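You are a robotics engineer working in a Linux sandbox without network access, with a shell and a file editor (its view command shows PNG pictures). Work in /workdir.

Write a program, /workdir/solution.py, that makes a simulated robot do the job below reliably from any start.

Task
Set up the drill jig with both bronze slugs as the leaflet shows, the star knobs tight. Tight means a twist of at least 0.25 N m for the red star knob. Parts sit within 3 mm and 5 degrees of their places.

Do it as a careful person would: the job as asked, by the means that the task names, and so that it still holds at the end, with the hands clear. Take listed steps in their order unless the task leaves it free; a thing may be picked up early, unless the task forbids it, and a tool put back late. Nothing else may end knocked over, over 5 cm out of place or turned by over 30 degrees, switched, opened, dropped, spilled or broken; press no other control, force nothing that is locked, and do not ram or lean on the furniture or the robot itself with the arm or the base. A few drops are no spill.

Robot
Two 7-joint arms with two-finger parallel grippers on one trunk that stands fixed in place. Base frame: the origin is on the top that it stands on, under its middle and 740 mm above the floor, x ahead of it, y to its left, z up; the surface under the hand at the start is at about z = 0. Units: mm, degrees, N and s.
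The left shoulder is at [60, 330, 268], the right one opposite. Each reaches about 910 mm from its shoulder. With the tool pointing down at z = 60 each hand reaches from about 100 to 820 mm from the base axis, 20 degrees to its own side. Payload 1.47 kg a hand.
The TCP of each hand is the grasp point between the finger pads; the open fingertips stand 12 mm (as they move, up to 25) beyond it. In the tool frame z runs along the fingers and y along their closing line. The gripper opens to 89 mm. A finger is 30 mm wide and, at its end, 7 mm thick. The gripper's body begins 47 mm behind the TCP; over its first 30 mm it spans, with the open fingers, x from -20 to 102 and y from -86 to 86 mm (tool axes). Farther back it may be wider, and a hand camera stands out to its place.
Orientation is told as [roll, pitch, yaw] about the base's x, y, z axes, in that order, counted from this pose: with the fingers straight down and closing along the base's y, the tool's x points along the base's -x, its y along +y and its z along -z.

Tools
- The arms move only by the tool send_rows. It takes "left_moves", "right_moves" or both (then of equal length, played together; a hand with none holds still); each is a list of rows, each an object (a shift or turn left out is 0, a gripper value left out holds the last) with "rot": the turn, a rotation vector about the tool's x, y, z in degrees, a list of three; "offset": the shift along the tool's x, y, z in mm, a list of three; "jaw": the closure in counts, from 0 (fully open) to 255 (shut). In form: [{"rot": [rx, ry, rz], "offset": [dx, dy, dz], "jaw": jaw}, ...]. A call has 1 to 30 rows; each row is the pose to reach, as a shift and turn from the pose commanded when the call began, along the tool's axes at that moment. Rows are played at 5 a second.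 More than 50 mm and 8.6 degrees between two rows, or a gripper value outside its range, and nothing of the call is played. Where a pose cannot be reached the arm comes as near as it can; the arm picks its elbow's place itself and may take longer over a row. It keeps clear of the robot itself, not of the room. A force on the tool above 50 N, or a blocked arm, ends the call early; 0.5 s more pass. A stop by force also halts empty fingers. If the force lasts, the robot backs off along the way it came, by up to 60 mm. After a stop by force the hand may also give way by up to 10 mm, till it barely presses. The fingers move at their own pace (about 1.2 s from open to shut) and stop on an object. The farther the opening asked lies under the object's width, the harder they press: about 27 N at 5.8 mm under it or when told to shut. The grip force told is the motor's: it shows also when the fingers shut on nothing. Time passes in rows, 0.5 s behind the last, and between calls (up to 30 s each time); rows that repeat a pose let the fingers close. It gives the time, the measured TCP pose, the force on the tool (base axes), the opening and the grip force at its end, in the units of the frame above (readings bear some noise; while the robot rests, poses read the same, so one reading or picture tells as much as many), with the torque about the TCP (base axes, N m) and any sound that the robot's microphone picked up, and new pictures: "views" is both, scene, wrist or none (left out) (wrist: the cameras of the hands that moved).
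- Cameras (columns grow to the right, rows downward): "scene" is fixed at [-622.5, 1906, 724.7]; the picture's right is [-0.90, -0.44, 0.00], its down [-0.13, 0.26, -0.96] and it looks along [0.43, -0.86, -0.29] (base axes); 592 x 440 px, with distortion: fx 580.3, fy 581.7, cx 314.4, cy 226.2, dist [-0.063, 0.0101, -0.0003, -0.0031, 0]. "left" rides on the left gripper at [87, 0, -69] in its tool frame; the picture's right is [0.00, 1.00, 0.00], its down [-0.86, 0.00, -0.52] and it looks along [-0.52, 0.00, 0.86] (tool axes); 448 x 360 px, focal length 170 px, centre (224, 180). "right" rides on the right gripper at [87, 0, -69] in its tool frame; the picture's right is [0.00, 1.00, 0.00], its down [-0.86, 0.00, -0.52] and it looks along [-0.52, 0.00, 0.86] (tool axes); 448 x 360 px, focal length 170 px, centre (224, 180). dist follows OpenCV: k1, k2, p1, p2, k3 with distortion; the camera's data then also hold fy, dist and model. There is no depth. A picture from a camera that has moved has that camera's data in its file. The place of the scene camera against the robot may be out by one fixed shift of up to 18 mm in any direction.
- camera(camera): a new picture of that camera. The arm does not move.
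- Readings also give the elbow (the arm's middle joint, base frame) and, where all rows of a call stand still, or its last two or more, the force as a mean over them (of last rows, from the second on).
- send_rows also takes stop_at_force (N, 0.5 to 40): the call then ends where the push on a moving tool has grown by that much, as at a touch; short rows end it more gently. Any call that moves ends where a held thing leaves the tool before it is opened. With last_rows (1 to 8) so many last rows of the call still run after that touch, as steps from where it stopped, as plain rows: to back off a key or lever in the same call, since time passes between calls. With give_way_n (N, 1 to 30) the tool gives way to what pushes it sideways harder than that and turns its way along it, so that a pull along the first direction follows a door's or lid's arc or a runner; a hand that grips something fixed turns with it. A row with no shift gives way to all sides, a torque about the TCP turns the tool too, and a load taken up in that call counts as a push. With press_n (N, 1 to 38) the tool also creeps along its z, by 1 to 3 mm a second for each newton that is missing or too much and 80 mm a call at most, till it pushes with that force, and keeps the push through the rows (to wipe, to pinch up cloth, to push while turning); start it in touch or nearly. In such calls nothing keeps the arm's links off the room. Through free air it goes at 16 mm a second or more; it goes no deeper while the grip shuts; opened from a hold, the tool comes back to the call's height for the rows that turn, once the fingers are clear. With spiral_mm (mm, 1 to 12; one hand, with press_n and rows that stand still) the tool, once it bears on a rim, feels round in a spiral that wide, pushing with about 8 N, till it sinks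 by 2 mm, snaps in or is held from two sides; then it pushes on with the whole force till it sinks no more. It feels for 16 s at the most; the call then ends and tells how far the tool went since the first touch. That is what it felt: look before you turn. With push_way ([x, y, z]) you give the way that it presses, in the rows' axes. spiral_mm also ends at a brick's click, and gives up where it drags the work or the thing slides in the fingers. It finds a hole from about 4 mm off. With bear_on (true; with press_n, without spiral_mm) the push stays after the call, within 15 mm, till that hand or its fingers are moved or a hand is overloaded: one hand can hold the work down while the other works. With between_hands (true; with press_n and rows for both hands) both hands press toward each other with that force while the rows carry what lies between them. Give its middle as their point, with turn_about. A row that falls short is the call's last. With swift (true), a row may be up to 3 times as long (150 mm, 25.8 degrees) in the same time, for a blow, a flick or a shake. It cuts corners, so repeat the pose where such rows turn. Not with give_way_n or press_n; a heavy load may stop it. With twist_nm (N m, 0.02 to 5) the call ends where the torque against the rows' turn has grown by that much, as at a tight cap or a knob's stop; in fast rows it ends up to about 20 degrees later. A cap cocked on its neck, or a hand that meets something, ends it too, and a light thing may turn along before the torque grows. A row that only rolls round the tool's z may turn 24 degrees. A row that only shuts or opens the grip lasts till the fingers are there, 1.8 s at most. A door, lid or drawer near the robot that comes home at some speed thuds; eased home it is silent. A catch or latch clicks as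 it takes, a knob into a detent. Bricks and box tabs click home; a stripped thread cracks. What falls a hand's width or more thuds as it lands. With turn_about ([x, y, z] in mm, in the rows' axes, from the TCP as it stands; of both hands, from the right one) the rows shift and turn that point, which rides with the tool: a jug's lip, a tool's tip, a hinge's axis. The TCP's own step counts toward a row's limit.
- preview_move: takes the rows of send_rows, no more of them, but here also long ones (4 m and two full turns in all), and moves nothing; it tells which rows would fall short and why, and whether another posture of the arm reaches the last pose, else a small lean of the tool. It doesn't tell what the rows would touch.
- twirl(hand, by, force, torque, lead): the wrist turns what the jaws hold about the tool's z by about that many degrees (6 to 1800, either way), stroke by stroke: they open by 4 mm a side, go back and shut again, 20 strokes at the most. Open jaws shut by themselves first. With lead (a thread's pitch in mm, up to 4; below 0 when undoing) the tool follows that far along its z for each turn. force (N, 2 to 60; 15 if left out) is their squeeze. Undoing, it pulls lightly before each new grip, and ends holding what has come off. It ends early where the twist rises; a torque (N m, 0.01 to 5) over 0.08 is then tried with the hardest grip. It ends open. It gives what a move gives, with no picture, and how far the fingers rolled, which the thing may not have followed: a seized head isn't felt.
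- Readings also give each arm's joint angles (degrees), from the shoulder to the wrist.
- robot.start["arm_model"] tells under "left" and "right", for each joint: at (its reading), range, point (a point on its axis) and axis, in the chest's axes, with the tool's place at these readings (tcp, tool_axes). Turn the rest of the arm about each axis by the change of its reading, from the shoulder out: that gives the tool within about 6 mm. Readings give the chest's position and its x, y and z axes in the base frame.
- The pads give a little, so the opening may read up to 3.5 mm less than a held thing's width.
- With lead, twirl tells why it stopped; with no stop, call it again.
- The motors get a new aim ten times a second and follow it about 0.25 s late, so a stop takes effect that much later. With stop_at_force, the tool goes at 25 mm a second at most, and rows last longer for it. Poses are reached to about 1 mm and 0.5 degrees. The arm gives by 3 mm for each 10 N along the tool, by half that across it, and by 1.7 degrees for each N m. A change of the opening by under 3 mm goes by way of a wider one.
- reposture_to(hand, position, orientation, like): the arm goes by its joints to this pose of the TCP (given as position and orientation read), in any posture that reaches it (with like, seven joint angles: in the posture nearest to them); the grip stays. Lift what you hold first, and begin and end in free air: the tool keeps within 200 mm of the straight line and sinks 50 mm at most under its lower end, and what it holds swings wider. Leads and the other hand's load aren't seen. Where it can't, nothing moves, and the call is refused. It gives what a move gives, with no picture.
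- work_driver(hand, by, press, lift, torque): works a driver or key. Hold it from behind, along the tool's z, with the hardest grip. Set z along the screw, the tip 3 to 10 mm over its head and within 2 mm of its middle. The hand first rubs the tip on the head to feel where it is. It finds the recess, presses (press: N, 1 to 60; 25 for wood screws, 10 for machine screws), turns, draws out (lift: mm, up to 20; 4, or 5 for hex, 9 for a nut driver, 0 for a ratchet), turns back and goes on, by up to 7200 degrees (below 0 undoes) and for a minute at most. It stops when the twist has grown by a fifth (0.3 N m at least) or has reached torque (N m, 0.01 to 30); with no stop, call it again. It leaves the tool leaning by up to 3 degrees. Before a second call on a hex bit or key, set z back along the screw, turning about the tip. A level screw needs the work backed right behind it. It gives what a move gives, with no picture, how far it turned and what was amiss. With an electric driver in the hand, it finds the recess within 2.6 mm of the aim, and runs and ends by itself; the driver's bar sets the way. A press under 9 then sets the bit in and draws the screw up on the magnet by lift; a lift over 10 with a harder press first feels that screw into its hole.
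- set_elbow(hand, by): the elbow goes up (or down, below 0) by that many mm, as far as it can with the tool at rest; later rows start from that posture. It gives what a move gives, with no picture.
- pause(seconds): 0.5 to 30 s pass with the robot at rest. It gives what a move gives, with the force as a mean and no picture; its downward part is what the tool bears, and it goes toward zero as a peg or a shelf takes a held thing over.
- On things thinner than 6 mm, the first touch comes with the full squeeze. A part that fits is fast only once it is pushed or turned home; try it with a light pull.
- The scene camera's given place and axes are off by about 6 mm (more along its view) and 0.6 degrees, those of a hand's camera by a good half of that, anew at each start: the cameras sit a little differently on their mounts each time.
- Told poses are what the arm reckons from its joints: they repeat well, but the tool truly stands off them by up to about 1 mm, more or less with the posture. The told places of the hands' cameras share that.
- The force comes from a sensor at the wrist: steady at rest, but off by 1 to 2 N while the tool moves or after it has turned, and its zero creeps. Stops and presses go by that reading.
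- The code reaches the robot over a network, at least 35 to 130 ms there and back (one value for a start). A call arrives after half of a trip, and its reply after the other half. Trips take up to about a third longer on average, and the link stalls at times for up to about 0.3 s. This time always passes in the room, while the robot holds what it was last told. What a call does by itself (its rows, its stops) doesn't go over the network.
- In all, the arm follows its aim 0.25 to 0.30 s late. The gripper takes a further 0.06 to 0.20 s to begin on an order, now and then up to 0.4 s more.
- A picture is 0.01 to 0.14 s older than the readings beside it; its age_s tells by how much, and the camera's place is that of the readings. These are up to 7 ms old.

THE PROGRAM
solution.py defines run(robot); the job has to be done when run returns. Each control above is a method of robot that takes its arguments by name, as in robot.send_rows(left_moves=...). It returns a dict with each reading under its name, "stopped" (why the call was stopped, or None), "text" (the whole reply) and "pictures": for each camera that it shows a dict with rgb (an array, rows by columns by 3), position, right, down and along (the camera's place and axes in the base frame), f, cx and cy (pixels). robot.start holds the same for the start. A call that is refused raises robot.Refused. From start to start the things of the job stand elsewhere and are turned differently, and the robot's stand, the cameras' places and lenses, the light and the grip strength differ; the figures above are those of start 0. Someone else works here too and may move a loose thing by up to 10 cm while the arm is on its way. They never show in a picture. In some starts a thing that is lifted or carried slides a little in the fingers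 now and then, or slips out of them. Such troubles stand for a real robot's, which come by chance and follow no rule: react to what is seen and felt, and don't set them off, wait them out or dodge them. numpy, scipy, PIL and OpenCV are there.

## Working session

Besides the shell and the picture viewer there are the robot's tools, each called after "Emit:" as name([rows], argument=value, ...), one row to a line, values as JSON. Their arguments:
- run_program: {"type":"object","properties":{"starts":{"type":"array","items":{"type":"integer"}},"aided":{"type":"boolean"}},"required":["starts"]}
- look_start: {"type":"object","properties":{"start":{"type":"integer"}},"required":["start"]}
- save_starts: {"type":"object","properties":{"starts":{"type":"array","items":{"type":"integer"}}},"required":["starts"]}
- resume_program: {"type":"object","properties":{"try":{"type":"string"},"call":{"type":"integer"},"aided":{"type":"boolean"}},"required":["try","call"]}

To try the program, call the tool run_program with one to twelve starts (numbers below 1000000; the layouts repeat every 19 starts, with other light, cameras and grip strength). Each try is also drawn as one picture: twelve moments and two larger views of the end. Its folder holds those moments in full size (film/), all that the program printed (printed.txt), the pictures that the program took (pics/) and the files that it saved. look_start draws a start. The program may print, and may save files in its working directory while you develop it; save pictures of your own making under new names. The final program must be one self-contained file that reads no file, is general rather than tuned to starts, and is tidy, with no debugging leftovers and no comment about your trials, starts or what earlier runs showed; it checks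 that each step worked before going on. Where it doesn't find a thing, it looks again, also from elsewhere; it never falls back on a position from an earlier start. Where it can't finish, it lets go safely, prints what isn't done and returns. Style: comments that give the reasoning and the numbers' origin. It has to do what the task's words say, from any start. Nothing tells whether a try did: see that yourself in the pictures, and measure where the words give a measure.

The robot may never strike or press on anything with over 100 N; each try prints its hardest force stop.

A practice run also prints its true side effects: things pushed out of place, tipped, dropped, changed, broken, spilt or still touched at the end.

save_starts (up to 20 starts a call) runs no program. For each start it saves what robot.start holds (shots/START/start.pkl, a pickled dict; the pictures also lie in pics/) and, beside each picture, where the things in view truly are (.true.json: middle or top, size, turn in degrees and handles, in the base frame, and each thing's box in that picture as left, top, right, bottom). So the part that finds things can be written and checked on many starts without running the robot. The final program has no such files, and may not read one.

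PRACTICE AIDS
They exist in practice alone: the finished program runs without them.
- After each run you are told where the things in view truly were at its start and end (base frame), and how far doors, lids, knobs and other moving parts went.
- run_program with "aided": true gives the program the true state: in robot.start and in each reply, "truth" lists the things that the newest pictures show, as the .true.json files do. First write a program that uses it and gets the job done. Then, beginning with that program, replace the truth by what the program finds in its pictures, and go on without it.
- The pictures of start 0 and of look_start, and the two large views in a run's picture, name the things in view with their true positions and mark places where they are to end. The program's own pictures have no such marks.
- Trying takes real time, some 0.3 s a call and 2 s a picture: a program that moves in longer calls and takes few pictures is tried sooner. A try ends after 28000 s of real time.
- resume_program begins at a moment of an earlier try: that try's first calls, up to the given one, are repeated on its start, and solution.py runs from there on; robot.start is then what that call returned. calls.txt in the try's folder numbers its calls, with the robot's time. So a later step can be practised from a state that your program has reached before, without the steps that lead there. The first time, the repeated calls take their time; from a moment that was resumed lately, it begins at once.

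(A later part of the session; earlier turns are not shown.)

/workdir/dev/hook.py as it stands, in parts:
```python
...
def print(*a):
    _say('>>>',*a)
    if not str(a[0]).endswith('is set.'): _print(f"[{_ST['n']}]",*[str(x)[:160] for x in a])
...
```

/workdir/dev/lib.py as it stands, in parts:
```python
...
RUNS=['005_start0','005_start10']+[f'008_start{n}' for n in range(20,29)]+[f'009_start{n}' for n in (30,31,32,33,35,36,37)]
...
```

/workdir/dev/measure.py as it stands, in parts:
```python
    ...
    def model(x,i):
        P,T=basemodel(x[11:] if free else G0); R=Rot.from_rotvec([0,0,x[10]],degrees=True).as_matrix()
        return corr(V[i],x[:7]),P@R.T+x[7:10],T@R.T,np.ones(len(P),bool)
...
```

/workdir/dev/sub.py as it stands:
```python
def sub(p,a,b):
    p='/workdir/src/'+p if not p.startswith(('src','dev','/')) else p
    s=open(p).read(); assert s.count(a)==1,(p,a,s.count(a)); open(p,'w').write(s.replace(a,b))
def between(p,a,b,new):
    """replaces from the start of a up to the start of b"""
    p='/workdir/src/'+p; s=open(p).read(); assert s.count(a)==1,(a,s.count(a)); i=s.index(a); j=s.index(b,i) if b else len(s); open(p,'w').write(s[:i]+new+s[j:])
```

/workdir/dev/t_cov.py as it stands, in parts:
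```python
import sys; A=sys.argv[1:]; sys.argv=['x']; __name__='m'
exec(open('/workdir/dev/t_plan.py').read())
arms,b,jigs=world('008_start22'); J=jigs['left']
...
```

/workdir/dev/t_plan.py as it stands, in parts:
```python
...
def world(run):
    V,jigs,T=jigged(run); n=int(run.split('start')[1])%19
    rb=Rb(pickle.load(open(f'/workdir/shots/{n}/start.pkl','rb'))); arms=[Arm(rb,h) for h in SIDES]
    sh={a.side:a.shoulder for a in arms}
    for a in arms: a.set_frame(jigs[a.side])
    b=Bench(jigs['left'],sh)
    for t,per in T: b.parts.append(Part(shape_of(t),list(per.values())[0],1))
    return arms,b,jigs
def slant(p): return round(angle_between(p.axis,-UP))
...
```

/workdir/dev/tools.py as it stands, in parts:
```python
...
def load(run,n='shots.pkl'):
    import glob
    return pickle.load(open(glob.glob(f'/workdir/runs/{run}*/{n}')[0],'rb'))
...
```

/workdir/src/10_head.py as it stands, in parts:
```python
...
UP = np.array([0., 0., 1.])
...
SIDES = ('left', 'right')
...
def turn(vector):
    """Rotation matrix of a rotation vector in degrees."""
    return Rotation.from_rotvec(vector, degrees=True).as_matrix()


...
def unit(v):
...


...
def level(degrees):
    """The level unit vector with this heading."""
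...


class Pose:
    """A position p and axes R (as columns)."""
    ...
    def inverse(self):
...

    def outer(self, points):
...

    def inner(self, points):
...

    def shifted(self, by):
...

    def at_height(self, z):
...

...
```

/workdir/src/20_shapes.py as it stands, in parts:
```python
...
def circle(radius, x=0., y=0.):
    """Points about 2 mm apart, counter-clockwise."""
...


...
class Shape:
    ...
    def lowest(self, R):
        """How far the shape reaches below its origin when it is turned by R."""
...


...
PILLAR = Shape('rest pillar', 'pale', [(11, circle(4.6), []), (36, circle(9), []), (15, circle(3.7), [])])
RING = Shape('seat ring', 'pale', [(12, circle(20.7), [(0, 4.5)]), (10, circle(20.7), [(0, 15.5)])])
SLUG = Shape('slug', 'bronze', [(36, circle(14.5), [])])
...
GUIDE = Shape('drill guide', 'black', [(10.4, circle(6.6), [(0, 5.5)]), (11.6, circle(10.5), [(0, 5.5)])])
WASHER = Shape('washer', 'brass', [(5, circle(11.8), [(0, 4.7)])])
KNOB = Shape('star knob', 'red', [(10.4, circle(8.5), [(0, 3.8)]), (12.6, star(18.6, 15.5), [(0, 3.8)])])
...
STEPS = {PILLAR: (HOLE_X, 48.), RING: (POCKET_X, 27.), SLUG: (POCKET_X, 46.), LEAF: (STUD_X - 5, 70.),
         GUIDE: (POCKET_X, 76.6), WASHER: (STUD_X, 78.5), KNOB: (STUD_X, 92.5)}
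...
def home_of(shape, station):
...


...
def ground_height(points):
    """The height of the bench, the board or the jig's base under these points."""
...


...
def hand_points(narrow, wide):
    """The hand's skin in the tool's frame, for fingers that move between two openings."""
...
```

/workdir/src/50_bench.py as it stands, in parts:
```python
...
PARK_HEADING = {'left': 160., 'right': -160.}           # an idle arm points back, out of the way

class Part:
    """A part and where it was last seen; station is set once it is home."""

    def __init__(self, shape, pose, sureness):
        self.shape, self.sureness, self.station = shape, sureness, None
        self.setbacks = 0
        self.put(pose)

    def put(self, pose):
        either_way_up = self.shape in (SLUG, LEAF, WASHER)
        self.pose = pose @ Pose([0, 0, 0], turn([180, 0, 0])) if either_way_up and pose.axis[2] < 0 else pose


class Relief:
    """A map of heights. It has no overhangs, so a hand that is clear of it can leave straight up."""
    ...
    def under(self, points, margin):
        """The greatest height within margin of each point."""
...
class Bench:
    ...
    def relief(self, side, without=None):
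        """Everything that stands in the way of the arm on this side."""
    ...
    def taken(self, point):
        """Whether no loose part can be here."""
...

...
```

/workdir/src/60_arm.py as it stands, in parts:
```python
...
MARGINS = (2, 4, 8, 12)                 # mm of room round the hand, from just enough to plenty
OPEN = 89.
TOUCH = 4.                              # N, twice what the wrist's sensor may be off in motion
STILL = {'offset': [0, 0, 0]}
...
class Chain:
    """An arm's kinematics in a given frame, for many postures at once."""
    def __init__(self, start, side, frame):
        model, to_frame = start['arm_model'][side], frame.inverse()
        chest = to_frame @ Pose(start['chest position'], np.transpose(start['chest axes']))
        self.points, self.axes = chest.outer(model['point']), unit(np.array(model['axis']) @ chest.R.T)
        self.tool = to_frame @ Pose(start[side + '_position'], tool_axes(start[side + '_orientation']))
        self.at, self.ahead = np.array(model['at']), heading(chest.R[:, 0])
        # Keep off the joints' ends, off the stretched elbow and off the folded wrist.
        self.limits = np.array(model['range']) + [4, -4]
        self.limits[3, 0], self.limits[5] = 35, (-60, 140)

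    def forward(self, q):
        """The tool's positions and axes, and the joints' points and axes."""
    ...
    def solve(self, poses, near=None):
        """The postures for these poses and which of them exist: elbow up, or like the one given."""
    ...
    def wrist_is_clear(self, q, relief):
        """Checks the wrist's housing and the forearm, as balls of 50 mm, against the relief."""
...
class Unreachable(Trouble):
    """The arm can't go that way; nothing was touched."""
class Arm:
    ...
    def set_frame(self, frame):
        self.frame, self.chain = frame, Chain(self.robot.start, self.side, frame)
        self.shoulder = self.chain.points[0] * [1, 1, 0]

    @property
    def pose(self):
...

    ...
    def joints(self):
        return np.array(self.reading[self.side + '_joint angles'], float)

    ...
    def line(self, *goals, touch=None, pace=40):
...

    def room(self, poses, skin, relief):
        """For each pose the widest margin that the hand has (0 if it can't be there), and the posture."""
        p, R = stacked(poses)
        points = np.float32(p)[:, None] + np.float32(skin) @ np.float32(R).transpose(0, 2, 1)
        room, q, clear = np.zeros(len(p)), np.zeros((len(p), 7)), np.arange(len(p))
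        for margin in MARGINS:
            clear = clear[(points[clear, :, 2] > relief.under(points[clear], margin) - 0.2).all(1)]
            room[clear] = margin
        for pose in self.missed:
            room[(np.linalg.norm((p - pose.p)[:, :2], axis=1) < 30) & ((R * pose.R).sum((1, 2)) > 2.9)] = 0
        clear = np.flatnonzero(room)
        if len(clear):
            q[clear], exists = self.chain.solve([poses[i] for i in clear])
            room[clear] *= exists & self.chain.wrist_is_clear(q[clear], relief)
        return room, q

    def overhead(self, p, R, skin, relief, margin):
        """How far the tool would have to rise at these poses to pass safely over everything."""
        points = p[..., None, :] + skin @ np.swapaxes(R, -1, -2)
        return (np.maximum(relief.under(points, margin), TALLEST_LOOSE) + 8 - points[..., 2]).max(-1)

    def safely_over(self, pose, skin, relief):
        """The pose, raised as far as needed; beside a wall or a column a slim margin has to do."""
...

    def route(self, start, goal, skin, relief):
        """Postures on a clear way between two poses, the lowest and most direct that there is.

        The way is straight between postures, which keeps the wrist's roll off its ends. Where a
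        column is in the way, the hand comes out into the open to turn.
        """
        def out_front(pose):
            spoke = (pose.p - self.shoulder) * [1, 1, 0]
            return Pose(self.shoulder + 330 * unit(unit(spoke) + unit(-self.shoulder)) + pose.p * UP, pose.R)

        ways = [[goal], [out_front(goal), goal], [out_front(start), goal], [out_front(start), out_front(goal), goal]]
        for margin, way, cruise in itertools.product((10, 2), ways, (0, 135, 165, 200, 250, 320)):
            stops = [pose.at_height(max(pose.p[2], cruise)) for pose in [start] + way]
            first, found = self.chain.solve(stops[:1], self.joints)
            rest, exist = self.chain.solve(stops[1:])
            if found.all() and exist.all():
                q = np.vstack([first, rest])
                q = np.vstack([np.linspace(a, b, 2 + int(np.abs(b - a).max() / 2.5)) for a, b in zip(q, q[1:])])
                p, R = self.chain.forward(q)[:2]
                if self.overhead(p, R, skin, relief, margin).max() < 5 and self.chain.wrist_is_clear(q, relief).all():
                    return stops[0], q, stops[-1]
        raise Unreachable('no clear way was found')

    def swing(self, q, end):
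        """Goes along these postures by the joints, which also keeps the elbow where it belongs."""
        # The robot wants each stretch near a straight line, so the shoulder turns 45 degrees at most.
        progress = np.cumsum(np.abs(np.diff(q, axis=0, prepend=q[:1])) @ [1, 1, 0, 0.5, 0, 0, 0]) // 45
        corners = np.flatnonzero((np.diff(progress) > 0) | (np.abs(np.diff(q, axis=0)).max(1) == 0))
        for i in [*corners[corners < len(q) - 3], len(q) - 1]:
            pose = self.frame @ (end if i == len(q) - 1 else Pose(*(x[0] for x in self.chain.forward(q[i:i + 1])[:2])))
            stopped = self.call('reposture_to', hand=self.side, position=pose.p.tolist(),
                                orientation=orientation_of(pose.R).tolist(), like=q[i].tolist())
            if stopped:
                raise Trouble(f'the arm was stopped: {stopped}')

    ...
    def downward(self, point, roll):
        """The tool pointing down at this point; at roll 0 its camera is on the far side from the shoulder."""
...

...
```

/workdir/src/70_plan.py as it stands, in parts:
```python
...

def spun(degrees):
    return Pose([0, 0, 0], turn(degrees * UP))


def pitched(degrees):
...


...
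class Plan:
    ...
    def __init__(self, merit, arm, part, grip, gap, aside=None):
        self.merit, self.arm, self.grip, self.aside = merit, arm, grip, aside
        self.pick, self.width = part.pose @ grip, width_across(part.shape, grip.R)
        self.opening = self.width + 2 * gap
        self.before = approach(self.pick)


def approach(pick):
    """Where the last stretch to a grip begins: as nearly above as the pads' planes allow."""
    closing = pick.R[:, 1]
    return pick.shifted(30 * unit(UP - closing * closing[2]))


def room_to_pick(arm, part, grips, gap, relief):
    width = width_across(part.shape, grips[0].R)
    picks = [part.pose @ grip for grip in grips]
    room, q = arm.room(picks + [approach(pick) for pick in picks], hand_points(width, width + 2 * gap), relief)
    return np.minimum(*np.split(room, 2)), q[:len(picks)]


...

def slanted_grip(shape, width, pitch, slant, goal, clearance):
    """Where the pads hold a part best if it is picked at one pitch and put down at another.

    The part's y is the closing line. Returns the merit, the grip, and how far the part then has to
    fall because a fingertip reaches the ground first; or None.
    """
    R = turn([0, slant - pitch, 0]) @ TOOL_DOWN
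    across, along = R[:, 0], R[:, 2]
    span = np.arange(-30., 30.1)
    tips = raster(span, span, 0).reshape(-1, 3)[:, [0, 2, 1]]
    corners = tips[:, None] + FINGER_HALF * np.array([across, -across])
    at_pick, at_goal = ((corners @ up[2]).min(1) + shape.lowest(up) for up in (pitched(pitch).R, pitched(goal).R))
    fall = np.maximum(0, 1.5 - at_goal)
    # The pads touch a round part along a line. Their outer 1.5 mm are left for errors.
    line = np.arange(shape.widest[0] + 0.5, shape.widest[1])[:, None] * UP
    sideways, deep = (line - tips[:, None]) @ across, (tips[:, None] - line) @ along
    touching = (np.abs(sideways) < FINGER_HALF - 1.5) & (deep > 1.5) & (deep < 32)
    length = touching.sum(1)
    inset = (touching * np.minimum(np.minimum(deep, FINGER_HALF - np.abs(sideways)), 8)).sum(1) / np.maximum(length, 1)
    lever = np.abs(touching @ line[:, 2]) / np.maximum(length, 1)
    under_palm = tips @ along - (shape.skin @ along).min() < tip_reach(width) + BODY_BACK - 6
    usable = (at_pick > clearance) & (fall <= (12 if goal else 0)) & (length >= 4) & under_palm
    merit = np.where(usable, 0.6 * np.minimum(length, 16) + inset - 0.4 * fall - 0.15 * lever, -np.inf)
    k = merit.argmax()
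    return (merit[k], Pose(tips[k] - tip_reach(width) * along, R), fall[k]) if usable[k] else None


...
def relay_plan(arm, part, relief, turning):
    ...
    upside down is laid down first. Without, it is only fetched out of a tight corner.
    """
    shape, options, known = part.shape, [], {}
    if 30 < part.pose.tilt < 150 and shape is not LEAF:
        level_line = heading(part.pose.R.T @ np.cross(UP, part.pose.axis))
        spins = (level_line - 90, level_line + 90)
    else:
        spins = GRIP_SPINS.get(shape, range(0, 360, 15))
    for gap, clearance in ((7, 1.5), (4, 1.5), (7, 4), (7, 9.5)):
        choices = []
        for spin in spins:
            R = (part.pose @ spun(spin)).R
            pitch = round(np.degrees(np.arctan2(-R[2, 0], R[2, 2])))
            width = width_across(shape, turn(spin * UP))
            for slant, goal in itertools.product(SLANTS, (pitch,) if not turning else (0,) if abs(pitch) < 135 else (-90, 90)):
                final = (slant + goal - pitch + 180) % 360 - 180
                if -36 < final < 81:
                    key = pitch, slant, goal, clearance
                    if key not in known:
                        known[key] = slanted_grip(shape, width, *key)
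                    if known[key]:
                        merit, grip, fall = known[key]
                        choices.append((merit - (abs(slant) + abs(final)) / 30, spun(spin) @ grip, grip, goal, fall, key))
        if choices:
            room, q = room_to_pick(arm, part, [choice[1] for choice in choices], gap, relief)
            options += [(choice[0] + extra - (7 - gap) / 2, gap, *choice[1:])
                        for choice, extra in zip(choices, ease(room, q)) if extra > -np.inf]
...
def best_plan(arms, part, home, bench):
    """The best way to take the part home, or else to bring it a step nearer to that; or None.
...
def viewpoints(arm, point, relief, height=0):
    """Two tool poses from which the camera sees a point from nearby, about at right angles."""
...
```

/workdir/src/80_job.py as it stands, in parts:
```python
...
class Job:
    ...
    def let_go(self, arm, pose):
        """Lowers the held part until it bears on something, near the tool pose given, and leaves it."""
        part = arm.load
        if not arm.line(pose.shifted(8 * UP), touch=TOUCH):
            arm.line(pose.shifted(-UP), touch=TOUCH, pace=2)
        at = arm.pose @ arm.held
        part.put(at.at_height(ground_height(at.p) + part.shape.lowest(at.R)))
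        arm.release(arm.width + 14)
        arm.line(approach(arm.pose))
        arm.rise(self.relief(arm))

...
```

```bash
cd /workdir; cat > dev/mkposes.py <<'E'
import sys; A=sys.argv[1:]; sys.argv=['x']; __name__='m'
exec(open('/workdir/dev/t_plan.py').read())
rng=np.random.default_rng(int(A[0])); out=[]
for run in RUNS[int(A[0])::2]:
    arms,b,jigs=world(run); parts=list(b.parts)
    for k in range(7):
        part=parts[rng.integers(len(parts))]; old=part.pose; shape=part.shape
        for _ in range(100):
            p=old.p+rng.uniform(30,100)*level(rng.uniform(0,360))
            tilt=rng.choice({PILLAR:[0,90],SLUG:[0,90],GUIDE:[0,90,180],KNOB:[0,57,180],RING:[0,180]}.get(shape,[0]))
            R=turn(rng.uniform(0,360)*UP)@turn([0,tilt,0]); p[2]=ground_height(p)+shape.lowest(R)
            sk=Pose(p,R).outer(shape.skin)
            if (b.relief('left',part).under(sk,4)<=ground_height(p)+.1).all() and ground_height(p)<20 and not b.taken(p): break
        else: continue
        part.put(Pose(p,R)); pl=best_plan(arms,part,home_of(shape,50),b)
        if not pl: print(run,'NO PLAN',shape.name,jigs['left'].outer(p).round(),tilt,flush=True)
        else:
            V=viewpoints(pl.arm,p,b.relief(pl.arm.side))
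            if len(V)<2: print(run,'NO VIEW',shape.name,jigs['left'].outer(p).round(),tilt,flush=True)
            P=lambda x:x and (x.p,x.R)
            out.append((run,parts.index(part),P(part.pose),pl.arm.side,[P(v) for v in V],P(pl.before),P(pl.aside),P(pl.grip),pl.width,pl.opening))
        part.put(old)
pickle.dump(out,open(f'/tmp/poses{A[0]}.pkl','wb')); print(len(out))
E
(OMP_NUM_THREADS=1 python3 dev/mkposes.py 0 > /tmp/p0.txt 2>&1 &  OMP_NUM_THREADS=1 python3 dev/mkposes.py 1 > /tmp/p1.txt 2>&1; wait); cat /tmp/p0.txt /tmp/p1.txt
cat > dev/t_route2.py <<'E'
import sys; A=sys.argv[1:]; sys.argv=['x']; __name__='m'
exec(open('/workdir/dev/t_plan.py').read())
W={}; n=0; bad=0; t0=time.time(); slow=0
for run,k,pp,side,V,before,aside,grip,width,opening in pickle.load(open(f'/tmp/poses{A[0]}.pkl','rb')):
    if run not in W: W={run:world(run)}
    arms,b,jigs=W[run]; arm=arms[SIDES.index(side)]; part=b.parts[k]; old=part.pose; part.put(Pose(*pp)); rel=b.relief(side); rel2=b.relief(side,part)
    park=arm.downward(arm.shoulder + 450 * level(arm.chain.ahead + PARK_HEADING[side]) + 300 * UP, 0); mid=arm.downward(130*UP,0)
    V=[Pose(*v) for v in V]; before=Pose(*before); so=hand_points(OPEN,OPEN); sp=hand_points(opening,opening); sl=np.vstack([hand_points(width,width),Pose(*grip).inverse().outer(part.shape.skin)])
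    legs=[('park>view',park,V[0],so,rel),('mid>view',mid,V[0],so,rel),('v>v',V[0],V[1],so,rel),('view>park',V[1],park,so,rel),('v>pick',V[1],before,sp,rel)] if V else []
    legs+=[('park>pick',park,before,sp,rel),('pick>park',before,park,sp,rel)]
    legs+=[('pick>aside',before,Pose(*aside),sl,rel2),('aside>mid',Pose(*aside),mid,so,rel2)] if aside else [('pick>mid',before,mid,sl,rel2)]
    for name,s,g,skin,r in legs:
        s,g=arm.safely_over(s,skin,r),arm.safely_over(g,skin,r)
        arm.reading=dict(arm.reading); arm.reading[side+'_joint angles']=arm.chain.solve([s])[0][0]; n+=1; t1=time.time()
        try: arm.route(s,g,skin,r)
        except Unreachable: bad+=1; print(run,side,name,part.shape.name,arm.frame.outer(s.p).round(),slant(s),arm.frame.outer(g.p).round(),slant(g),arm.joints.round(),arm.chain.solve([g])[0][0].round(),flush=True)
        slow=max(slow,time.time()-t1)
    part.put(old)
print(bad,'of',n,f'{time.time()-t0:.0f}s slowest {slow:.1f}')
E
cat > dev/tr.sh <<'E'
cd /workdir; (OMP_NUM_THREADS=1 python3 dev/t_route2.py 0 > /tmp/p0.txt 2>&1 &  OMP_NUM_THREADS=1 python3 dev/t_route2.py 1 > /tmp/p1.txt 2>&1; wait); cut -c1-220 /tmp/p0.txt /tmp/p1.txt
E
bash dev/tr.sh
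```

```text
009_start31 NO PLAN washer [135. -87.   2.] 0
62
008_start25 NO PLAN rest pillar [ 348. -163.   17.] 90
009_start35 NO VIEW slug [ 185. -487.   18.] 0
62
005_start0 right pick>aside rest pillar [106. 146. 110.] 15 [ 87. 143. 112.] 75 [ 81.   7.   0. 132.  23.  35. 103.] [109.  54.   0.  76. -44. 113. 147.]
005_start0 right aside>mid rest pillar [ 87. 143. 132.] 75 [410.  32. 130.] 0 [109.  51.   0.  77. -44. 114. 146.] [ 46.  13.   0. 118.   0.  49.   0.]
005_start0 right park>view slug [-363. -484.  300.] 0 [286. 342. 121.] 0 [-160.   -6.    0.  111.    0.   74.    0.] [  71.   61.    0.   41.   -0.   78. -108.]
008_start22 left pick>aside seat ring [ 242. -208.  109.] 15 [  65. -131.  103.] 75 [ 73.  37.   0.  83.  -5.  75. -16.] [111.  54.   0.  77. -41. 113. 149.]
008_start22 left aside>mid seat ring [  65. -131.   98.] 75 [410. -72. 130.] 0 [111.  55.   0.  77. -41. 113. 149.] [ 49.  18.   0. 110.  -0.  51.  -0.]
008_start22 left view>park drill guide [ 247. -354.  115.] 0 [-363.  484.  300.] 0 [  75.   61.    0.   42.   -0.   77. -165.] [-160.   -6.    0.  111.    0.   74.   -0.]
008_start22 left pick>aside slug [151.  54. 109.] 15 [  68. -129.  102.] 75 [ 67. -13.   0. 151.   8.  56.  22.] [111.  54.   0.  78. -41. 113. 149.]
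008_start22 left aside>mid slug [  68. -129.   98.] 75 [410. -72. 130.] 0 [111.  54.   0.  78. -41. 112. 149.] [ 49.  18.   0. 110.  -0.  51.  -0.]
008_start24 left park>view slug [-363.  484.  300.] 0 [ 461. -182.  121.] 0 [-160.   -6.    0.  111.   -0.   74.    0.] [  52.   41.    0.   75.    0.   63. -168.]
008_start24 left pick>aside rest pillar [169.  75. 112.] 15 [ 111. -132.  109.] 75 [ 63. -16.   0. 152.   6.  58.  16.] [107.  50.   0.  83. -45. 109. 148.]
008_start24 left aside>mid rest pillar [ 111. -132.   98.] 75 [411.  29. 130.] 0 [107.  52.   0.  83. -45. 109. 149.] [ 41.   6.   0. 127.  -0.  47.   0.]
008_start26 left pick>aside rest pillar [ 367. -108.  110.] 15 [ 113. -130.  112.] 75 [ 60.  20.   0. 113. -20.  48. -81.] [107.  50.   0.  84. -45. 109. 148.]
008_start26 left aside>mid rest pillar [ 113. -130.   98.] 75 [411.  30. 130.] 0 [106.  51.   0.  83. -45. 108. 149.] [ 41.   6.   0. 127.   0.  47.   0.]
008_start28 left park>view seat ring [-363.  484.  300.] 0 [ 274. -317.  115.] 0 [-160.   -6.    0.  111.   -0.   74.    0.] [  72.   50.    0.   61.    0.   68. -168.]
008_start28 left pick>aside slug [251. -71. 109.] 15 [  70. -129.  102.] 75 [  65.   -1.    0.  144.  -15.   23. -144.] [111.  53.   0.  78. -41. 113. 149.]
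008_start28 left aside>mid slug [  70. -129.   98.] 75 [412.  31. 130.] 0 [111.  54.   0.  78. -41. 112. 150.] [ 40.   6.   0. 127.  -0.  47.   0.]
008_start28 left pick>aside slug [571. 323. 109.] 15 [  70. -129.  102.] 75 [ 1. 27.  0. 99.  0. 69.  1.] [111.  53.   0.  78. -41. 113. 149.]
008_start28 left aside>mid slug [  70. -129.   98.] 75 [412.  31. 130.] 0 [111.  54.   0.  78. -41. 112. 150.] [ 40.   6.   0. 127.  -0.  47.   0.]
009_start36 right aside>mid seat ring [141. 169. 130.] 30 [413.  30. 130.] 0 [77. 37.  0. 81.  8. 91. 15.] [ 46.  13.   0. 118.   0.  49.   0.]
19 of 516 57s slowest 0.6
005_start10 left pick>aside star knob [389. 235. 109.] 15 [  91. -104.  102.] 75 [ 23. -10.   0. 149. -20.  47. -61.] [109.  48.   0.  89. -42. 108. 152.]
005_start10 left aside>mid star knob [  91. -104.   99.] 75 [411.  31. 130.] 0 [109.  48.   0.  89. -42. 108. 152.] [ 40.   6.   0. 127.   0.  47.  -0.]
008_start21 left v>pick star knob [ 147. -110.  115.] 0 [ 133. -115.  100.] 75 [ 79.   5.   0. 131.   0.  44. -61.] [107.  43.   0.  98. -50. 100. 150.]
008_start21 left park>pick star knob [-363.  484.  300.] 0 [ 133. -115.  100.] 75 [-160.   -6.    0.  111.   -0.   74.    0.] [107.  43.   0.  98. -50. 100. 150.]
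008_start21 left pick>park star knob [ 133. -115.  100.] 75 [-363.  484.  300.] 0 [107.  43.   0.  98. -50. 100. 150.] [-160.   -6.    0.  111.   -0.   74.    0.]
008_start21 left pick>aside star knob [ 133. -115.  103.] 75 [ 136. -128.  113.] 15 [107.  43.   0.  98. -50. 100. 150.] [ 79.  18.   0. 112.   5.  64.  16.]
008_start25 left park>view jig leaf [-363.  484.  300.] 0 [ 514. -203.  115.] 0 [-160.   -6.    0.  111.   -0.   74.    0.] [  50.   57.    0.   50.   -0.   74. -170.]
008_start27 left v>pick seat ring [ 134. -141.  115.] 0 [ 122. -146.  100.] 75 [ 81.  10.   0. 125.   0.  45. -59.] [107.  48.   0.  90. -51. 102. 147.]
008_start27 left park>pick seat ring [-363.  484.  300.] 0 [ 122. -146.  100.] 75 [-160.   -6.    0.  111.   -0.   74.   -0.] [107.  48.   0.  90. -51. 102. 147.]
008_start27 left pick>park seat ring [ 122. -146.  100.] 75 [-363.  484.  300.] 0 [107.  48.   0.  90. -51. 102. 147.] [-160.   -6.    0.  111.   -0.   74.   -0.]
008_start27 left pick>aside seat ring [ 122. -146.  102.] 75 [  71. -149.  114.] 15 [107.  47.   0.  90. -51. 102. 147.] [ 94.  16.   0. 116. -15.  58. -48.]
008_start27 right pick>aside drill guide [457. 119. 110.] 15 [ 86. 136. 102.] 75 [ 53.  29.   0. 100. -19.  48. -96.] [109.  53.   0.  79. -43. 111. 148.]
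008_start27 right aside>mid drill guide [ 86. 136. 122.] 75 [359. -71. 130.] 0 [109.  51.   0.  79. -44. 113. 147.] [ 41.  -6.   0. 141.  -0.  45.   0.]
008_start27 right pick>aside seat ring [ 202. -143.  109.] 15 [ 62. 135. 103.] 75 [ 42. -33.   0. 167.  17.  54.  53.] [111.  55.   0.  76. -42. 114. 149.]
008_start27 right aside>mid seat ring [ 62. 135. 123.] 75 [359. -71. 130.] 0 [111.  53.   0.  76. -42. 115. 147.] [ 41.  -6.   0. 141.  -0.  45.   0.]
009_start30 left pick>aside drill guide [357.  80. 110.] 15 [  62. -130.  102.] 75 [ 34.  -6.   0. 146.  24.  39.  83.] [111.  54.   0.  77. -41. 113. 149.]
009_start30 left aside>mid drill guide [  62. -130.   98.] 75 [409. -70. 130.] 0 [111.  55.   0.  77. -41. 113. 149.] [ 49.  18.   0. 111.   0.  51.  -0.]
009_start32 left pick>aside slug [231.  26. 109.] 15 [  91. -128.  102.] 75 [ 54. -11.   0. 151.  22.  43.  72.] [109.  52.   0.  82. -43. 111. 149.]
009_start32 left aside>mid slug [  91. -128.   98.] 75 [409.  30. 130.] 0 [109.  52.   0.  81. -43. 110. 149.] [ 41.   6.   0. 127.   0.  47.  -0.]
009_start32 left pick>aside drill guide [306.  74. 110.] 15 [  87. -130.  102.] 75 [ 41. -15.   0. 156.  24.  33. 100.] [109.  52.   0.  80. -43. 111. 149.]
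009_start32 left aside>mid drill guide [  87. -130.   98.] 75 [409.  30. 130.] 0 [109.  53.   0.  80. -43. 111. 149.] [ 41.   6.   0. 127.   0.  47.  -0.]
009_start32 left pick>aside star knob [303. -52. 109.] 15 [  89. -130.  102.] 75 [  59.    1.    0.  142.  -19.   26. -131.] [109.  52.   0.  81. -43. 111. 149.]
009_start32 left aside>mid star knob [  89. -130.   98.] 75 [409.  30. 130.] 0 [109.  53.   0.  81. -43. 111. 149.] [ 41.   6.   0. 127.   0.  47.  -0.]
009_start32 left pick>aside seat ring [161.  57. 109.] 15 [  88. -130.  103.] 75 [ 61. -25.   0. 163.  22.  43.  77.] [109.  52.   0.  81. -43. 111. 149.]
009_start32 left aside>mid seat ring [  88. -130.   98.] 75 [409.  30. 130.] 0 [109.  53.   0.  81. -43. 111. 149.] [ 41.   6.   0. 127.   0.  47.  -0.]
009_start32 right pick>aside drill guide [210. 112. 110.] 15 [ 66. 140. 102.] 75 [ 77.  12.   0. 123. -19.  51. -61.] [111.  56.   0.  74. -42. 114. 148.]
009_start32 right aside>mid drill guide [ 66. 140.  98.] 75 [412.  32. 130.] 0 [111.  56.   0.  74. -42. 114. 148.] [ 46.  13.   0. 117.  -0.  49.   0.]
009_start35 left pick>aside seat ring [510. 253. 109.] 15 [  91. -128.  103.] 75 [  8.  17.   0. 114.   5.  63.  14.] [109.  52.   0.  82. -43. 110. 149.]
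009_start35 left aside>mid seat ring [  91. -128.   98.] 75 [411. -70. 130.] 0 [109.  52.   0.  82. -43. 110. 149.] [ 49.  18.   0. 111.   0.  51.  -0.]
009_start35 left pick>aside star knob [ 289. -372.  109.] 15 [  91. -128.  102.] 75 [  76.   62.    0.   44.  -14.   68. -112.] [109.  52.   0.  82. -43. 110. 149.]
009_start35 left aside>mid star knob [  91. -128.   98.] 75 [411. -70. 130.] 0 [109.  52.   0.  82. -43. 110. 149.] [ 49.  18.   0. 111.   0.  51.  -0.]
009_start37 left park>pick star knob [-363.  484.  300.] 0 [ 372. -325.  107.] 30 [-160.   -6.    0.  111.   -0.   74.    0.] [  65.   41.    0.   90.  -21.   22. -146.]
009_start37 left pick>park star knob [ 372. -325.  107.] 30 [-363.  484.  300.] 0 [  65.   41.    0.   90.  -21.   22. -146.] [-160.   -6.    0.  111.   -0.   74.    0.]
33 of 519 61s slowest 0.6
```

```bash
cd /workdir; python3 - <<'E'
exec(open('/workdir/dev/sub.py').read())
between('60_arm.py',"    def route(self, start, goal, skin, relief):","    def swing(self, q, end):",'''    def route(self, start, goal, skin, relief):
        """Postures on a clear way between two poses, the lowest and most direct that there is.

        The way is straight between postures, which keeps the wrist's roll off its ends. Where a
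        column or the wall is in the way, the hand first comes out toward the jig, pointing down.
        """
        def lifted(pose, near):
            """The pose at each height, or as high as the arm gets it, with its posture."""
            poses = [pose.at_height(max(pose.p[2], height)) for height in CRUISE_HEIGHTS]
            q, exists = self.chain.solve(poses, near)
            if not exists[0]:
                raise Unreachable('the pose is out of reach')
            return [(poses[k], q[k]) for k in np.maximum.accumulate(np.arange(len(q)) * exists)]

        front = self.downward(self.shoulder - 330 * unit(self.shoulder) + CRUISE_HEIGHTS[1] * UP, 0)
        levels = list(zip(lifted(start, self.joints), lifted(goal, None), lifted(front, None)))
        for margin, detours, stops in itertools.product((10, 2), ([], [1], [0], [0, 1]), levels):
            (first, *_, last, _), (*ends, out) = zip(*stops)
            q = [ends[0]] + [np.r_[(out[0] + ends[k][0]) / 2, out[1:6], ends[k][6]] for k in detours] + [ends[1]]
            q = np.vstack([np.linspace(a, b, 2 + int(np.abs(b - a).max() / 2.5)) for a, b in zip(q, q[1:])])
            p, R = self.chain.forward(q)[:2]
            if self.overhead(p, R, skin, relief, margin).max() < 5 and self.chain.wrist_is_clear(q, relief).all():
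                return first, q, last
        raise Unreachable('no clear way was found')

'''.replace("(first, *_, last, _)","(first, last, _)"))
sub('60_arm.py',"OPEN = 89.\n","CRUISE_HEIGHTS = (0, 135, 165, 200, 250, 320)       # from as low as the ends are to above the leaflet\nOPEN = 89.\n")
sub('60_arm.py',"""        # Keep off the joints' ends, off the stretched elbow and off the folded wrist.
        self.limits = np.array(model['range']) + [4, -4]
        self.limits[3, 0], self.limits[5] = 35, (-60, 140)""","""        # Keep off the joints' ends, off the camera mast, the stretched elbow and the folded wrist.
        self.limits = np.array(model['range']) + [4, -4]
        self.limits[0, 1], self.limits[3, 0], self.limits[5] = 88, 35, (-60, 140)""")
E
python3 - <<'E'
import pickle
s=pickle.load(open('/workdir/shots/0/start.pkl','rb'))
for h in ('left','right'): print(s['arm_model'][h]['range'],s['arm_model'][h]['axis'][0])
E
(OMP_NUM_THREADS=1 python3 dev/mkposes.py 0 > /tmp/p0.txt 2>&1 &  OMP_NUM_THREADS=1 python3 dev/mkposes.py 1 > /tmp/p1.txt 2>&1; wait); cat /tmp/p0.txt /tmp/p1.txt; bash dev/tr.sh
```

```text
[[-175.0, 175.0], [-116.0, 118.0], [-175.0, 175.0], [-3.0, 181.0], [-175.0, 175.0], [-95.0, 178.0], [-175.0, 175.0]] [0.0, 0.0, -1.0]
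[[-175.0, 175.0], [-116.0, 118.0], [-175.0, 175.0], [-3.0, 181.0], [-175.0, 175.0], [-95.0, 178.0], [-175.0, 175.0]] [0.0, 0.0, 1.0]
009_start31 NO PLAN washer [135. -87.   2.] 0
62
008_start25 NO PLAN rest pillar [ 348. -163.   17.] 90
009_start35 NO VIEW slug [ 185. -487.   18.] 0
62
009_start36 right aside>mid seat ring [141. 169. 130.] 30 [413.  30. 130.] 0 [77. 37.  0. 81.  8. 91. 15.] [ 46.  13.   0. 118.   0.  49.   0.]
1 of 517 52s slowest 0.3
0 of 519 52s slowest 0.3
```

```bash
cd /workdir; cat > dev/t_x.py <<'E'
import sys; A=sys.argv[1:]; sys.argv=['x']; __name__='m'
exec(open('/workdir/dev/t_plan.py').read())
def show(b,p,side='left',without=None):
    g=b.relief(side,without).grown[0]; c=np.int32((p[:2]-Relief.LOW)/2); s=g[c[0]-75:c[0]+75,c[1]-75:c[1]+75]
    im=cv2.applyColorMap(np.uint8(np.clip(np.sqrt(s)*22,0,255)),cv2.COLORMAP_JET)[::-1,::-1]; im=cv2.resize(im,(300,300),interpolation=cv2.INTER_NEAREST); cv2.circle(im,(150,150),3,(255,255,255),-1); return im
ims=[]
for run,shape,p in (('009_start31',WASHER,[135,-87,2.5]),('008_start25',PILLAR,[348,-163,17]),('009_start35',SLUG,[185,-487,18])):
    arms,b,jigs=world(run); p=jigs['left'].inner(np.array(p,float)); print(run,p,jigs['left'].p); ims.append(show(b,p))
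    if shape is WASHER:
        part=Part(shape,Pose(p),1); print(best_plan(arms,part,home_of(shape,50),b))
    if shape is SLUG: print([len(viewpoints(a,p,b.relief(a.side))) for a in arms])
cv2.imwrite('/tmp/a.png',np.hstack(ims))
E
python3 dev/t_x.py
```

```text
009_start31 [-224.84 -167.15    2.5 ] [359.28  80.89   0.  ]
None
008_start25 [ -62.94 -192.88   17.  ] [411.26  29.77   0.  ]
009_start35 [-225.61 -417.56   18.  ] [411.37 -69.86   0.  ]
[0, 2]
```

View /tmp/a.png

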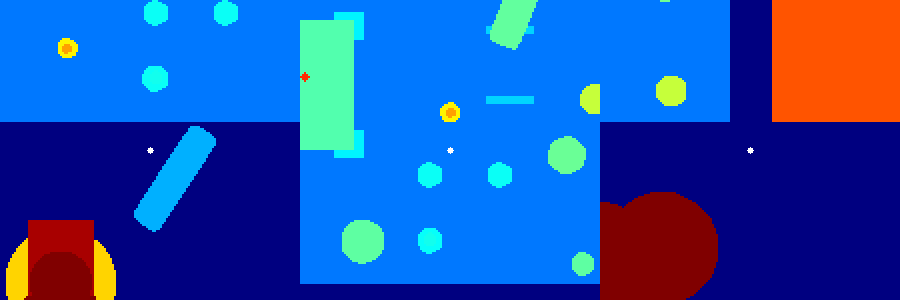

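```bash
cd /workdir; python3 - <<'E'
exec(open('/workdir/dev/sub.py').read())
sub('60_arm.py',"""        self.shoulder = self.chain.points[0] * [1, 1, 0]
""","""        self.shoulder = self.chain.points[0] * [1, 1, 0]
        self.columns = np.array([Chain(self.robot.start, side, frame).points[0] for side in SIDES]) * [1, 1, 0]
""")
sub('60_arm.py',"""        for pose in self.missed:
            room[""","""        for column in self.columns:
            near = np.flatnonzero((room > 0) & (np.linalg.norm(p - column, axis=1) < 250))
            room[near] *= clear_of_collar(points[near] - column).all(1)
        for pose in self.missed:
            room[""")
sub('60_arm.py',"""    def overhead(self, p, R""",'''    def approach(self, pick):
        """Where the last stretch to a grip begins: above it, as nearly as the pads' planes allow.

        Beside a column it also lies farther out, so that the fingertips slip in under the collar.
        """
        spoke = min((pick.p - self.columns) * [1, 1, 0], key=np.linalg.norm)
        way, closing = UP + unit(spoke) * (np.linalg.norm(spoke) < 130), pick.R[:, 1]
        return pick.shifted(30 * (way - closing * (closing @ way)))

    def overhead(self, p, R''')
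sub('50_bench.py',"""

class Part:""",'''

def clear_of_collar(points):
    """The robot keeps its hands 25 mm off a column's collar; the points are told from the column's foot."""
    beyond = np.hypot(points[..., 0], points[..., 1]) - 61, np.abs(points[..., 2] - 60) - 24
    return np.hypot(*np.maximum(beyond, 0)) > 25


class Part:''')
between('70_plan.py',"def approach(pick):","def room_to_pick","")
sub('70_plan.py',"self.before = approach(self.pick)","self.before = arm.approach(self.pick)")
sub('70_plan.py',"[approach(pick) for pick in picks]","[arm.approach(pick) for pick in picks]")
sub('80_job.py',"arm.line(approach(arm.pose))","arm.line(arm.approach(arm.pose))")
E
cat > dev/t_cov.py <<'E'
import sys; A=sys.argv[1:]; sys.argv=['x']; __name__='m'
exec(open('/workdir/dev/t_plan.py').read())
arms,b,jigs=world('008_start22'); J=jigs['left']
for k in A:
    shape=list(STEPS)[int(k[0])]; tilt=int(k[2:] or 0); R=turn([0,tilt,0])
    print(shape.name,tilt)
    for r in (86,92,97,105,125):
        row=[]
        for bearing in (-110,-80,-50,-20,10,40,70):
            p=J.inner(np.array([60,330,0])+r*level(bearing)); p[2]=ground_height(p)+shape.lowest(R)
            if r<66+min(shape.radius,21): row.append('   .   '); continue
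            b.parts=[Part(shape,Pose(p,turn((bearing+90)*UP)@R),1)]
            pl=best_plan(arms,b.parts[0],home_of(shape,50),b)
            nv=[len(viewpoints(a,p,b.relief(a.side)))//2 for a in arms]
            row.append(('NONE ' if not pl else f"{pl.arm.side[0]}{'D' if pl.aside is None else 'r'}{slant(pl.pick):<3d}")+''.join(map(str,nv)))
        print(r,' '.join(row),flush=True)
E
(OMP_NUM_THREADS=1 python3 dev/t_cov.py 4,180 4 4,90 0 0,90 > /tmp/p0.txt 2>&1 &  OMP_NUM_THREADS=1 python3 dev/t_cov.py 1 2 2,90 6 > /tmp/p1.txt 2>&1; wait); paste /tmp/p0.txt /tmp/p1.txt | column -t -s $'\t'
```

```text
bash: column: command not found
```

```bash
cat /tmp/p0.txt /tmp/p1.txt
```

```text
drill guide 180
86 NONE 11 NONE 11 NONE 11 NONE 11 NONE 11 NONE 11 NONE 10
92 NONE 11 NONE 11 NONE 11 NONE 11 NONE 11 NONE 11 NONE 10
97 NONE 11 NONE 11 rr15 11 rr15 11 NONE 11 NONE 11 NONE 10
105 NONE 11 rr15 11 rr15 11 rr60 11 rr15 11 lr30 11 lr30 10
125 rr75 11 rr75 11 rr60 11 rr60 11 rr60 11 lr30 11 lr30 10
drill guide 0
86 NONE 11 NONE 11 NONE 11 NONE 11 NONE 11 NONE 11 NONE 10
92 NONE 11 NONE 11 NONE 11 NONE 11 NONE 11 NONE 11 NONE 10
97 NONE 11 NONE 11 NONE 11 NONE 11 NONE 11 NONE 11 NONE 10
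105 NONE 11 lr30 11 lr30 11 lr30 11 lr30 11 lr30 11 lr30 10
125 rr75 11 rD0  11 rD0  11 rD0  11 rr15 11 lr30 11 lr30 10
drill guide 90
86 NONE 11 NONE 11 NONE 11 NONE 11 NONE 11 NONE 11 NONE 10
92 NONE 11 NONE 11 NONE 11 NONE 11 NONE 11 NONE 11 NONE 10
97 NONE 11 NONE 11 NONE 11 NONE 11 NONE 11 NONE 11 NONE 10
105 NONE 11 NONE 11 NONE 11 NONE 11 NONE 11 NONE 11 NONE 10
125 NONE 11 NONE 11 NONE 11 NONE 11 NONE 11 NONE 11 NONE 10
rest pillar 0
86 NONE 11 NONE 11 NONE 11 NONE 11 NONE 11 NONE 11 NONE 10
92 NONE 11 NONE 11 NONE 11 NONE 11 NONE 11 NONE 11 NONE 10
97 NONE 11 NONE 11 NONE 11 NONE 11 NONE 11 NONE 11 NONE 10
105 NONE 11 NONE 11 NONE 11 rr15 11 NONE 11 NONE 11 NONE 10
125 lr45 11 rD0  11 rD0  11 rD0  11 lr30 11 lr30 11 lr30 10
rest pillar 90
86 NONE 11 NONE 11 NONE 11 NONE 11 NONE 11 NONE 11 NONE 10
92 NONE 11 NONE 11 NONE 11 NONE 11 NONE 11 NONE 11 NONE 10
97 NONE 11 NONE 11 NONE 11 NONE 11 NONE 11 NONE 11 NONE 10
105 NONE 11 NONE 11 NONE 11 NONE 11 NONE 11 NONE 11 NONE 10
125 NONE 11 NONE 11 NONE 11 NONE 11 NONE 11 NONE 11 NONE 10
seat ring 0
86    .       .       .       .       .       .       .   
92 NONE 11 NONE 11 NONE 11 NONE 11 NONE 11 NONE 11 NONE 10
97 NONE 11 NONE 11 NONE 11 NONE 11 NONE 11 NONE 11 NONE 10
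105 NONE 11 lr30 11 rr15 11 rr15 11 lr30 11 lr30 11 lr30 10
125 rr75 11 rD0  11 rD0  11 rD0  11 lr30 11 lr30 11 lr30 10
slug 0
86 NONE 11 NONE 11 NONE 11 NONE 11 NONE 11 NONE 11 NONE 10
92 NONE 11 NONE 11 NONE 11 NONE 11 NONE 11 NONE 11 NONE 10
97 NONE 11 NONE 11 NONE 11 NONE 11 NONE 11 NONE 11 NONE 10
105 NONE 11 lr30 11 rr15 11 rr15 11 lr30 11 lr30 11 lr30 10
125 lr45 11 rD0  11 rD0  11 rD0  11 lr30 11 lr30 11 lr30 10
slug 90
86 NONE 11 NONE 11 NONE 11 NONE 11 NONE 11 NONE 11 NONE 10
92 NONE 11 NONE 11 NONE 11 NONE 11 NONE 11 NONE 11 NONE 10
97 NONE 11 NONE 11 NONE 11 NONE 11 NONE 11 NONE 11 NONE 10
105 NONE 11 NONE 11 NONE 11 NONE 11 NONE 11 NONE 11 NONE 10
125 NONE 11 NONE 11 NONE 11 NONE 11 NONE 11 NONE 11 NONE 10
star knob 0
86 NONE 11 NONE 11 NONE 11 NONE 11 NONE 11 NONE 11 NONE 10
92 NONE 11 NONE 11 NONE 11 NONE 11 NONE 11 NONE 11 NONE 10
97 NONE 11 NONE 11 NONE 11 NONE 11 NONE 11 NONE 11 NONE 10
105 NONE 11 NONE 11 NONE 11 NONE 11 NONE 11 NONE 11 NONE 10
125 NONE 11 rr15 11 rr15 11 rr15 11 rr15 11 lr30 11 lr30 10
```

```bash
cd /workdir; tail -qn1 runs/01[13]_*/dev.txt; grep -h ready runs/01[13]_*/dev.txt; python3 - <<'E'
exec(open('/workdir/dev/sub.py').read())
sub('70_plan.py',"def slanted_grip(shape, width, pitch, slant, goal, clearance):","def slanted_grip(shape, width, pitch, slant, goal, clearance, overhang):")
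sub('70_plan.py',"""    The part's y is the closing line. Returns the merit, the grip, and how far the part then has to
    fall because a fingertip reaches the ground first; or None.
""","""    The part's y is the closing line. At the pick the fingertips keep their clearance from the ground
    and pass the part's middle by no more than overhang. Returns the merit, the grip, and how far the
    part has to fall in the end because a fingertip reaches the ground first; or None.
""")
sub('70_plan.py',"""    usable = (at_pick > clearance) & (fall <= (12 if goal else 0)) & (length >= 4) & under_palm
""","""    beyond = (corners @ pitched(pitch).R[0] * np.sign(along @ pitched(pitch).R[0])).max(1)
    usable = (at_pick > clearance) & (beyond < overhang) & (fall <= (12 if goal else 0)) & (length >= 4) & under_palm
""")
sub('70_plan.py',"    for gap, clearance in ((7, 1.5), (4, 1.5), (7, 4), (7, 9.5)):","    for gap, clearance, overhang in GRIP_STYLES:")
sub('70_plan.py',"key = pitch, slant, goal, clearance\n","key = pitch, slant, goal, clearance, overhang\n")
sub('70_plan.py',"""

def spun(degrees):""","""# Slanted grips: the gap beside each pad, the fingertips' clearance and their overhang. The later ones
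# are for a part between others, beside the board's edge, and close to a column.
GRIP_STYLES = ((7, 1.5, 99), (4, 1.5, 99), (7, 4, 99), (7, 9.5, 99), (4, 1.5, 14), (4, 1.5, 8))


def spun(degrees):""")
E
sed -n 1,14p src/70_plan.py
(OMP_NUM_THREADS=1 python3 dev/t_cov.py 4,180 4 0 > /tmp/p0.txt 2>&1 &  OMP_NUM_THREADS=1 python3 dev/t_cov.py 1 2 6 > /tmp/p1.txt 2>&1; wait); cat /tmp/p0.txt /tmp/p1.txt
```

```text
[481 1186s] end 2184s real
[257 489s] end 705s real
[580 1460s] end 2382s real {'reposture_to': 473, 'send_rowsV': 179, 'send_rows': 872, 'pause': 9, 'twirl': 783}
[482 911s] end 1380s real {'reposture_to': 418, 'send_rowsV': 135, 'send_rows': 739, 'pause': 5}
[76 132s] ready 155s real
[75 130s] ready 151s real
[75 137s] ready 196s real
[74 124s] ready 176s real


# ---------------------------------------------------------------------------- planning grips

# How far above a part's bottom the fingertips go, to clear what the part is set into.
GRIP_HEIGHT = {PILLAR: 25, RING: 14, SLUG: 18, LEAF: 2, GUIDE: 12, WASHER: 0.7, KNOB: 12}
# The turns about its axis at which a part can be gripped: a knob on its flats, a leaf on its sides.
GRIP_SPINS = {LEAF: (0, 180), KNOB: range(0, 360, 60)}
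SLANTS = range(-30, 76, 15)             # the tool's lean; it is the camera that goes down or up
# Slanted grips: the gap beside each pad, the fingertips' clearance and their overhang. The later ones
# are for a part between others, beside the board's edge, and close to a column.
GRIP_STYLES = ((7, 1.5, 99), (4, 1.5, 99), (7, 4, 99), (7, 9.5, 99), (4, 1.5, 14), (4, 1.5, 8))


drill guide 180
86 NONE 11 NONE 11 NONE 11 NONE 11 NONE 11 NONE 11 NONE 10
92 NONE 11 NONE 11 NONE 11 NONE 11 NONE 11 NONE 11 NONE 10
97 NONE 11 NONE 11 rr15 11 rr15 11 NONE 11 NONE 11 NONE 10
105 NONE 11 rr15 11 rr15 11 rr60 11 rr15 11 lr30 11 lr30 10
125 rr75 11 rr75 11 rr60 11 rr60 11 rr60 11 lr30 11 lr30 10
drill guide 0
86 NONE 11 NONE 11 NONE 11 NONE 11 NONE 11 NONE 11 NONE 10
92 NONE 11 lr30 11 rr15 11 rr15 11 lr30 11 lr30 11 lr30 10
97 NONE 11 lr30 11 rr15 11 rr15 11 rr15 11 lr30 11 lr30 10
105 lr30 11 rr15 11 rr15 11 rr15 11 lr30 11 lr30 11 lr30 10
125 lr30 11 rD0  11 rD0  11 rD0  11 rr15 11 lr30 11 lr30 10
rest pillar 0
86 NONE 11 NONE 11 NONE 11 NONE 11 NONE 11 NONE 11 NONE 10
92 NONE 11 lr30 11 lr30 11 rr15 11 lr30 11 lr30 11 lr30 10
97 NONE 11 lr30 11 rr15 11 rr15 11 rr15 11 lr30 11 lr30 10
105 lr30 11 rr15 11 rr15 11 rr15 11 rr15 11 lr30 11 lr30 10
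125 lr30 11 rD0  11 rD0  11 rD0  11 lr30 11 lr30 11 lr30 10
seat ring 0
86    .       .       .       .       .       .       .   
92 NONE 11 lr30 11 rr15 11 rr15 11 lr30 11 lr30 11 lr30 10
97 NONE 11 rr15 11 rr15 11 rr15 11 lr30 11 lr30 11 lr30 10
105 NONE 11 lr30 11 rr15 11 rr15 11 lr30 11 lr30 11 lr30 10
125 lr30 11 rD0  11 rD0  11 rD0  11 lr30 11 lr30 11 lr30 10
slug 0
86 NONE 11 lr30 11 lr30 11 lr30 11 lr30 11 lr30 11 lr30 10
92 NONE 11 lr30 11 rr15 11 rr15 11 lr30 11 lr30 11 lr30 10
97 NONE 11 lr30 11 rr15 11 rr15 11 rr15 11 lr30 11 lr30 10
105 lr30 11 rr15 11 rr15 11 rr15 11 lr30 11 lr30 11 lr30 10
125 lr30 11 rD0  11 rD0  11 rD0  11 lr30 11 lr30 11 lr30 10
star knob 0
86 NONE 11 NONE 11 NONE 11 NONE 11 NONE 11 NONE 11 NONE 10
92 NONE 11 NONE 11 NONE 11 NONE 11 NONE 11 NONE 11 NONE 10
97 NONE 11 NONE 11 NONE 11 NONE 11 NONE 11 NONE 11 NONE 10
105 NONE 11 rr15 11 rr15 11 rr15 11 rr15 11 lr30 11 lr30 10
125 NONE 11 rr15 11 rr15 11 rr15 11 rr15 11 lr30 11 lr30 10
```

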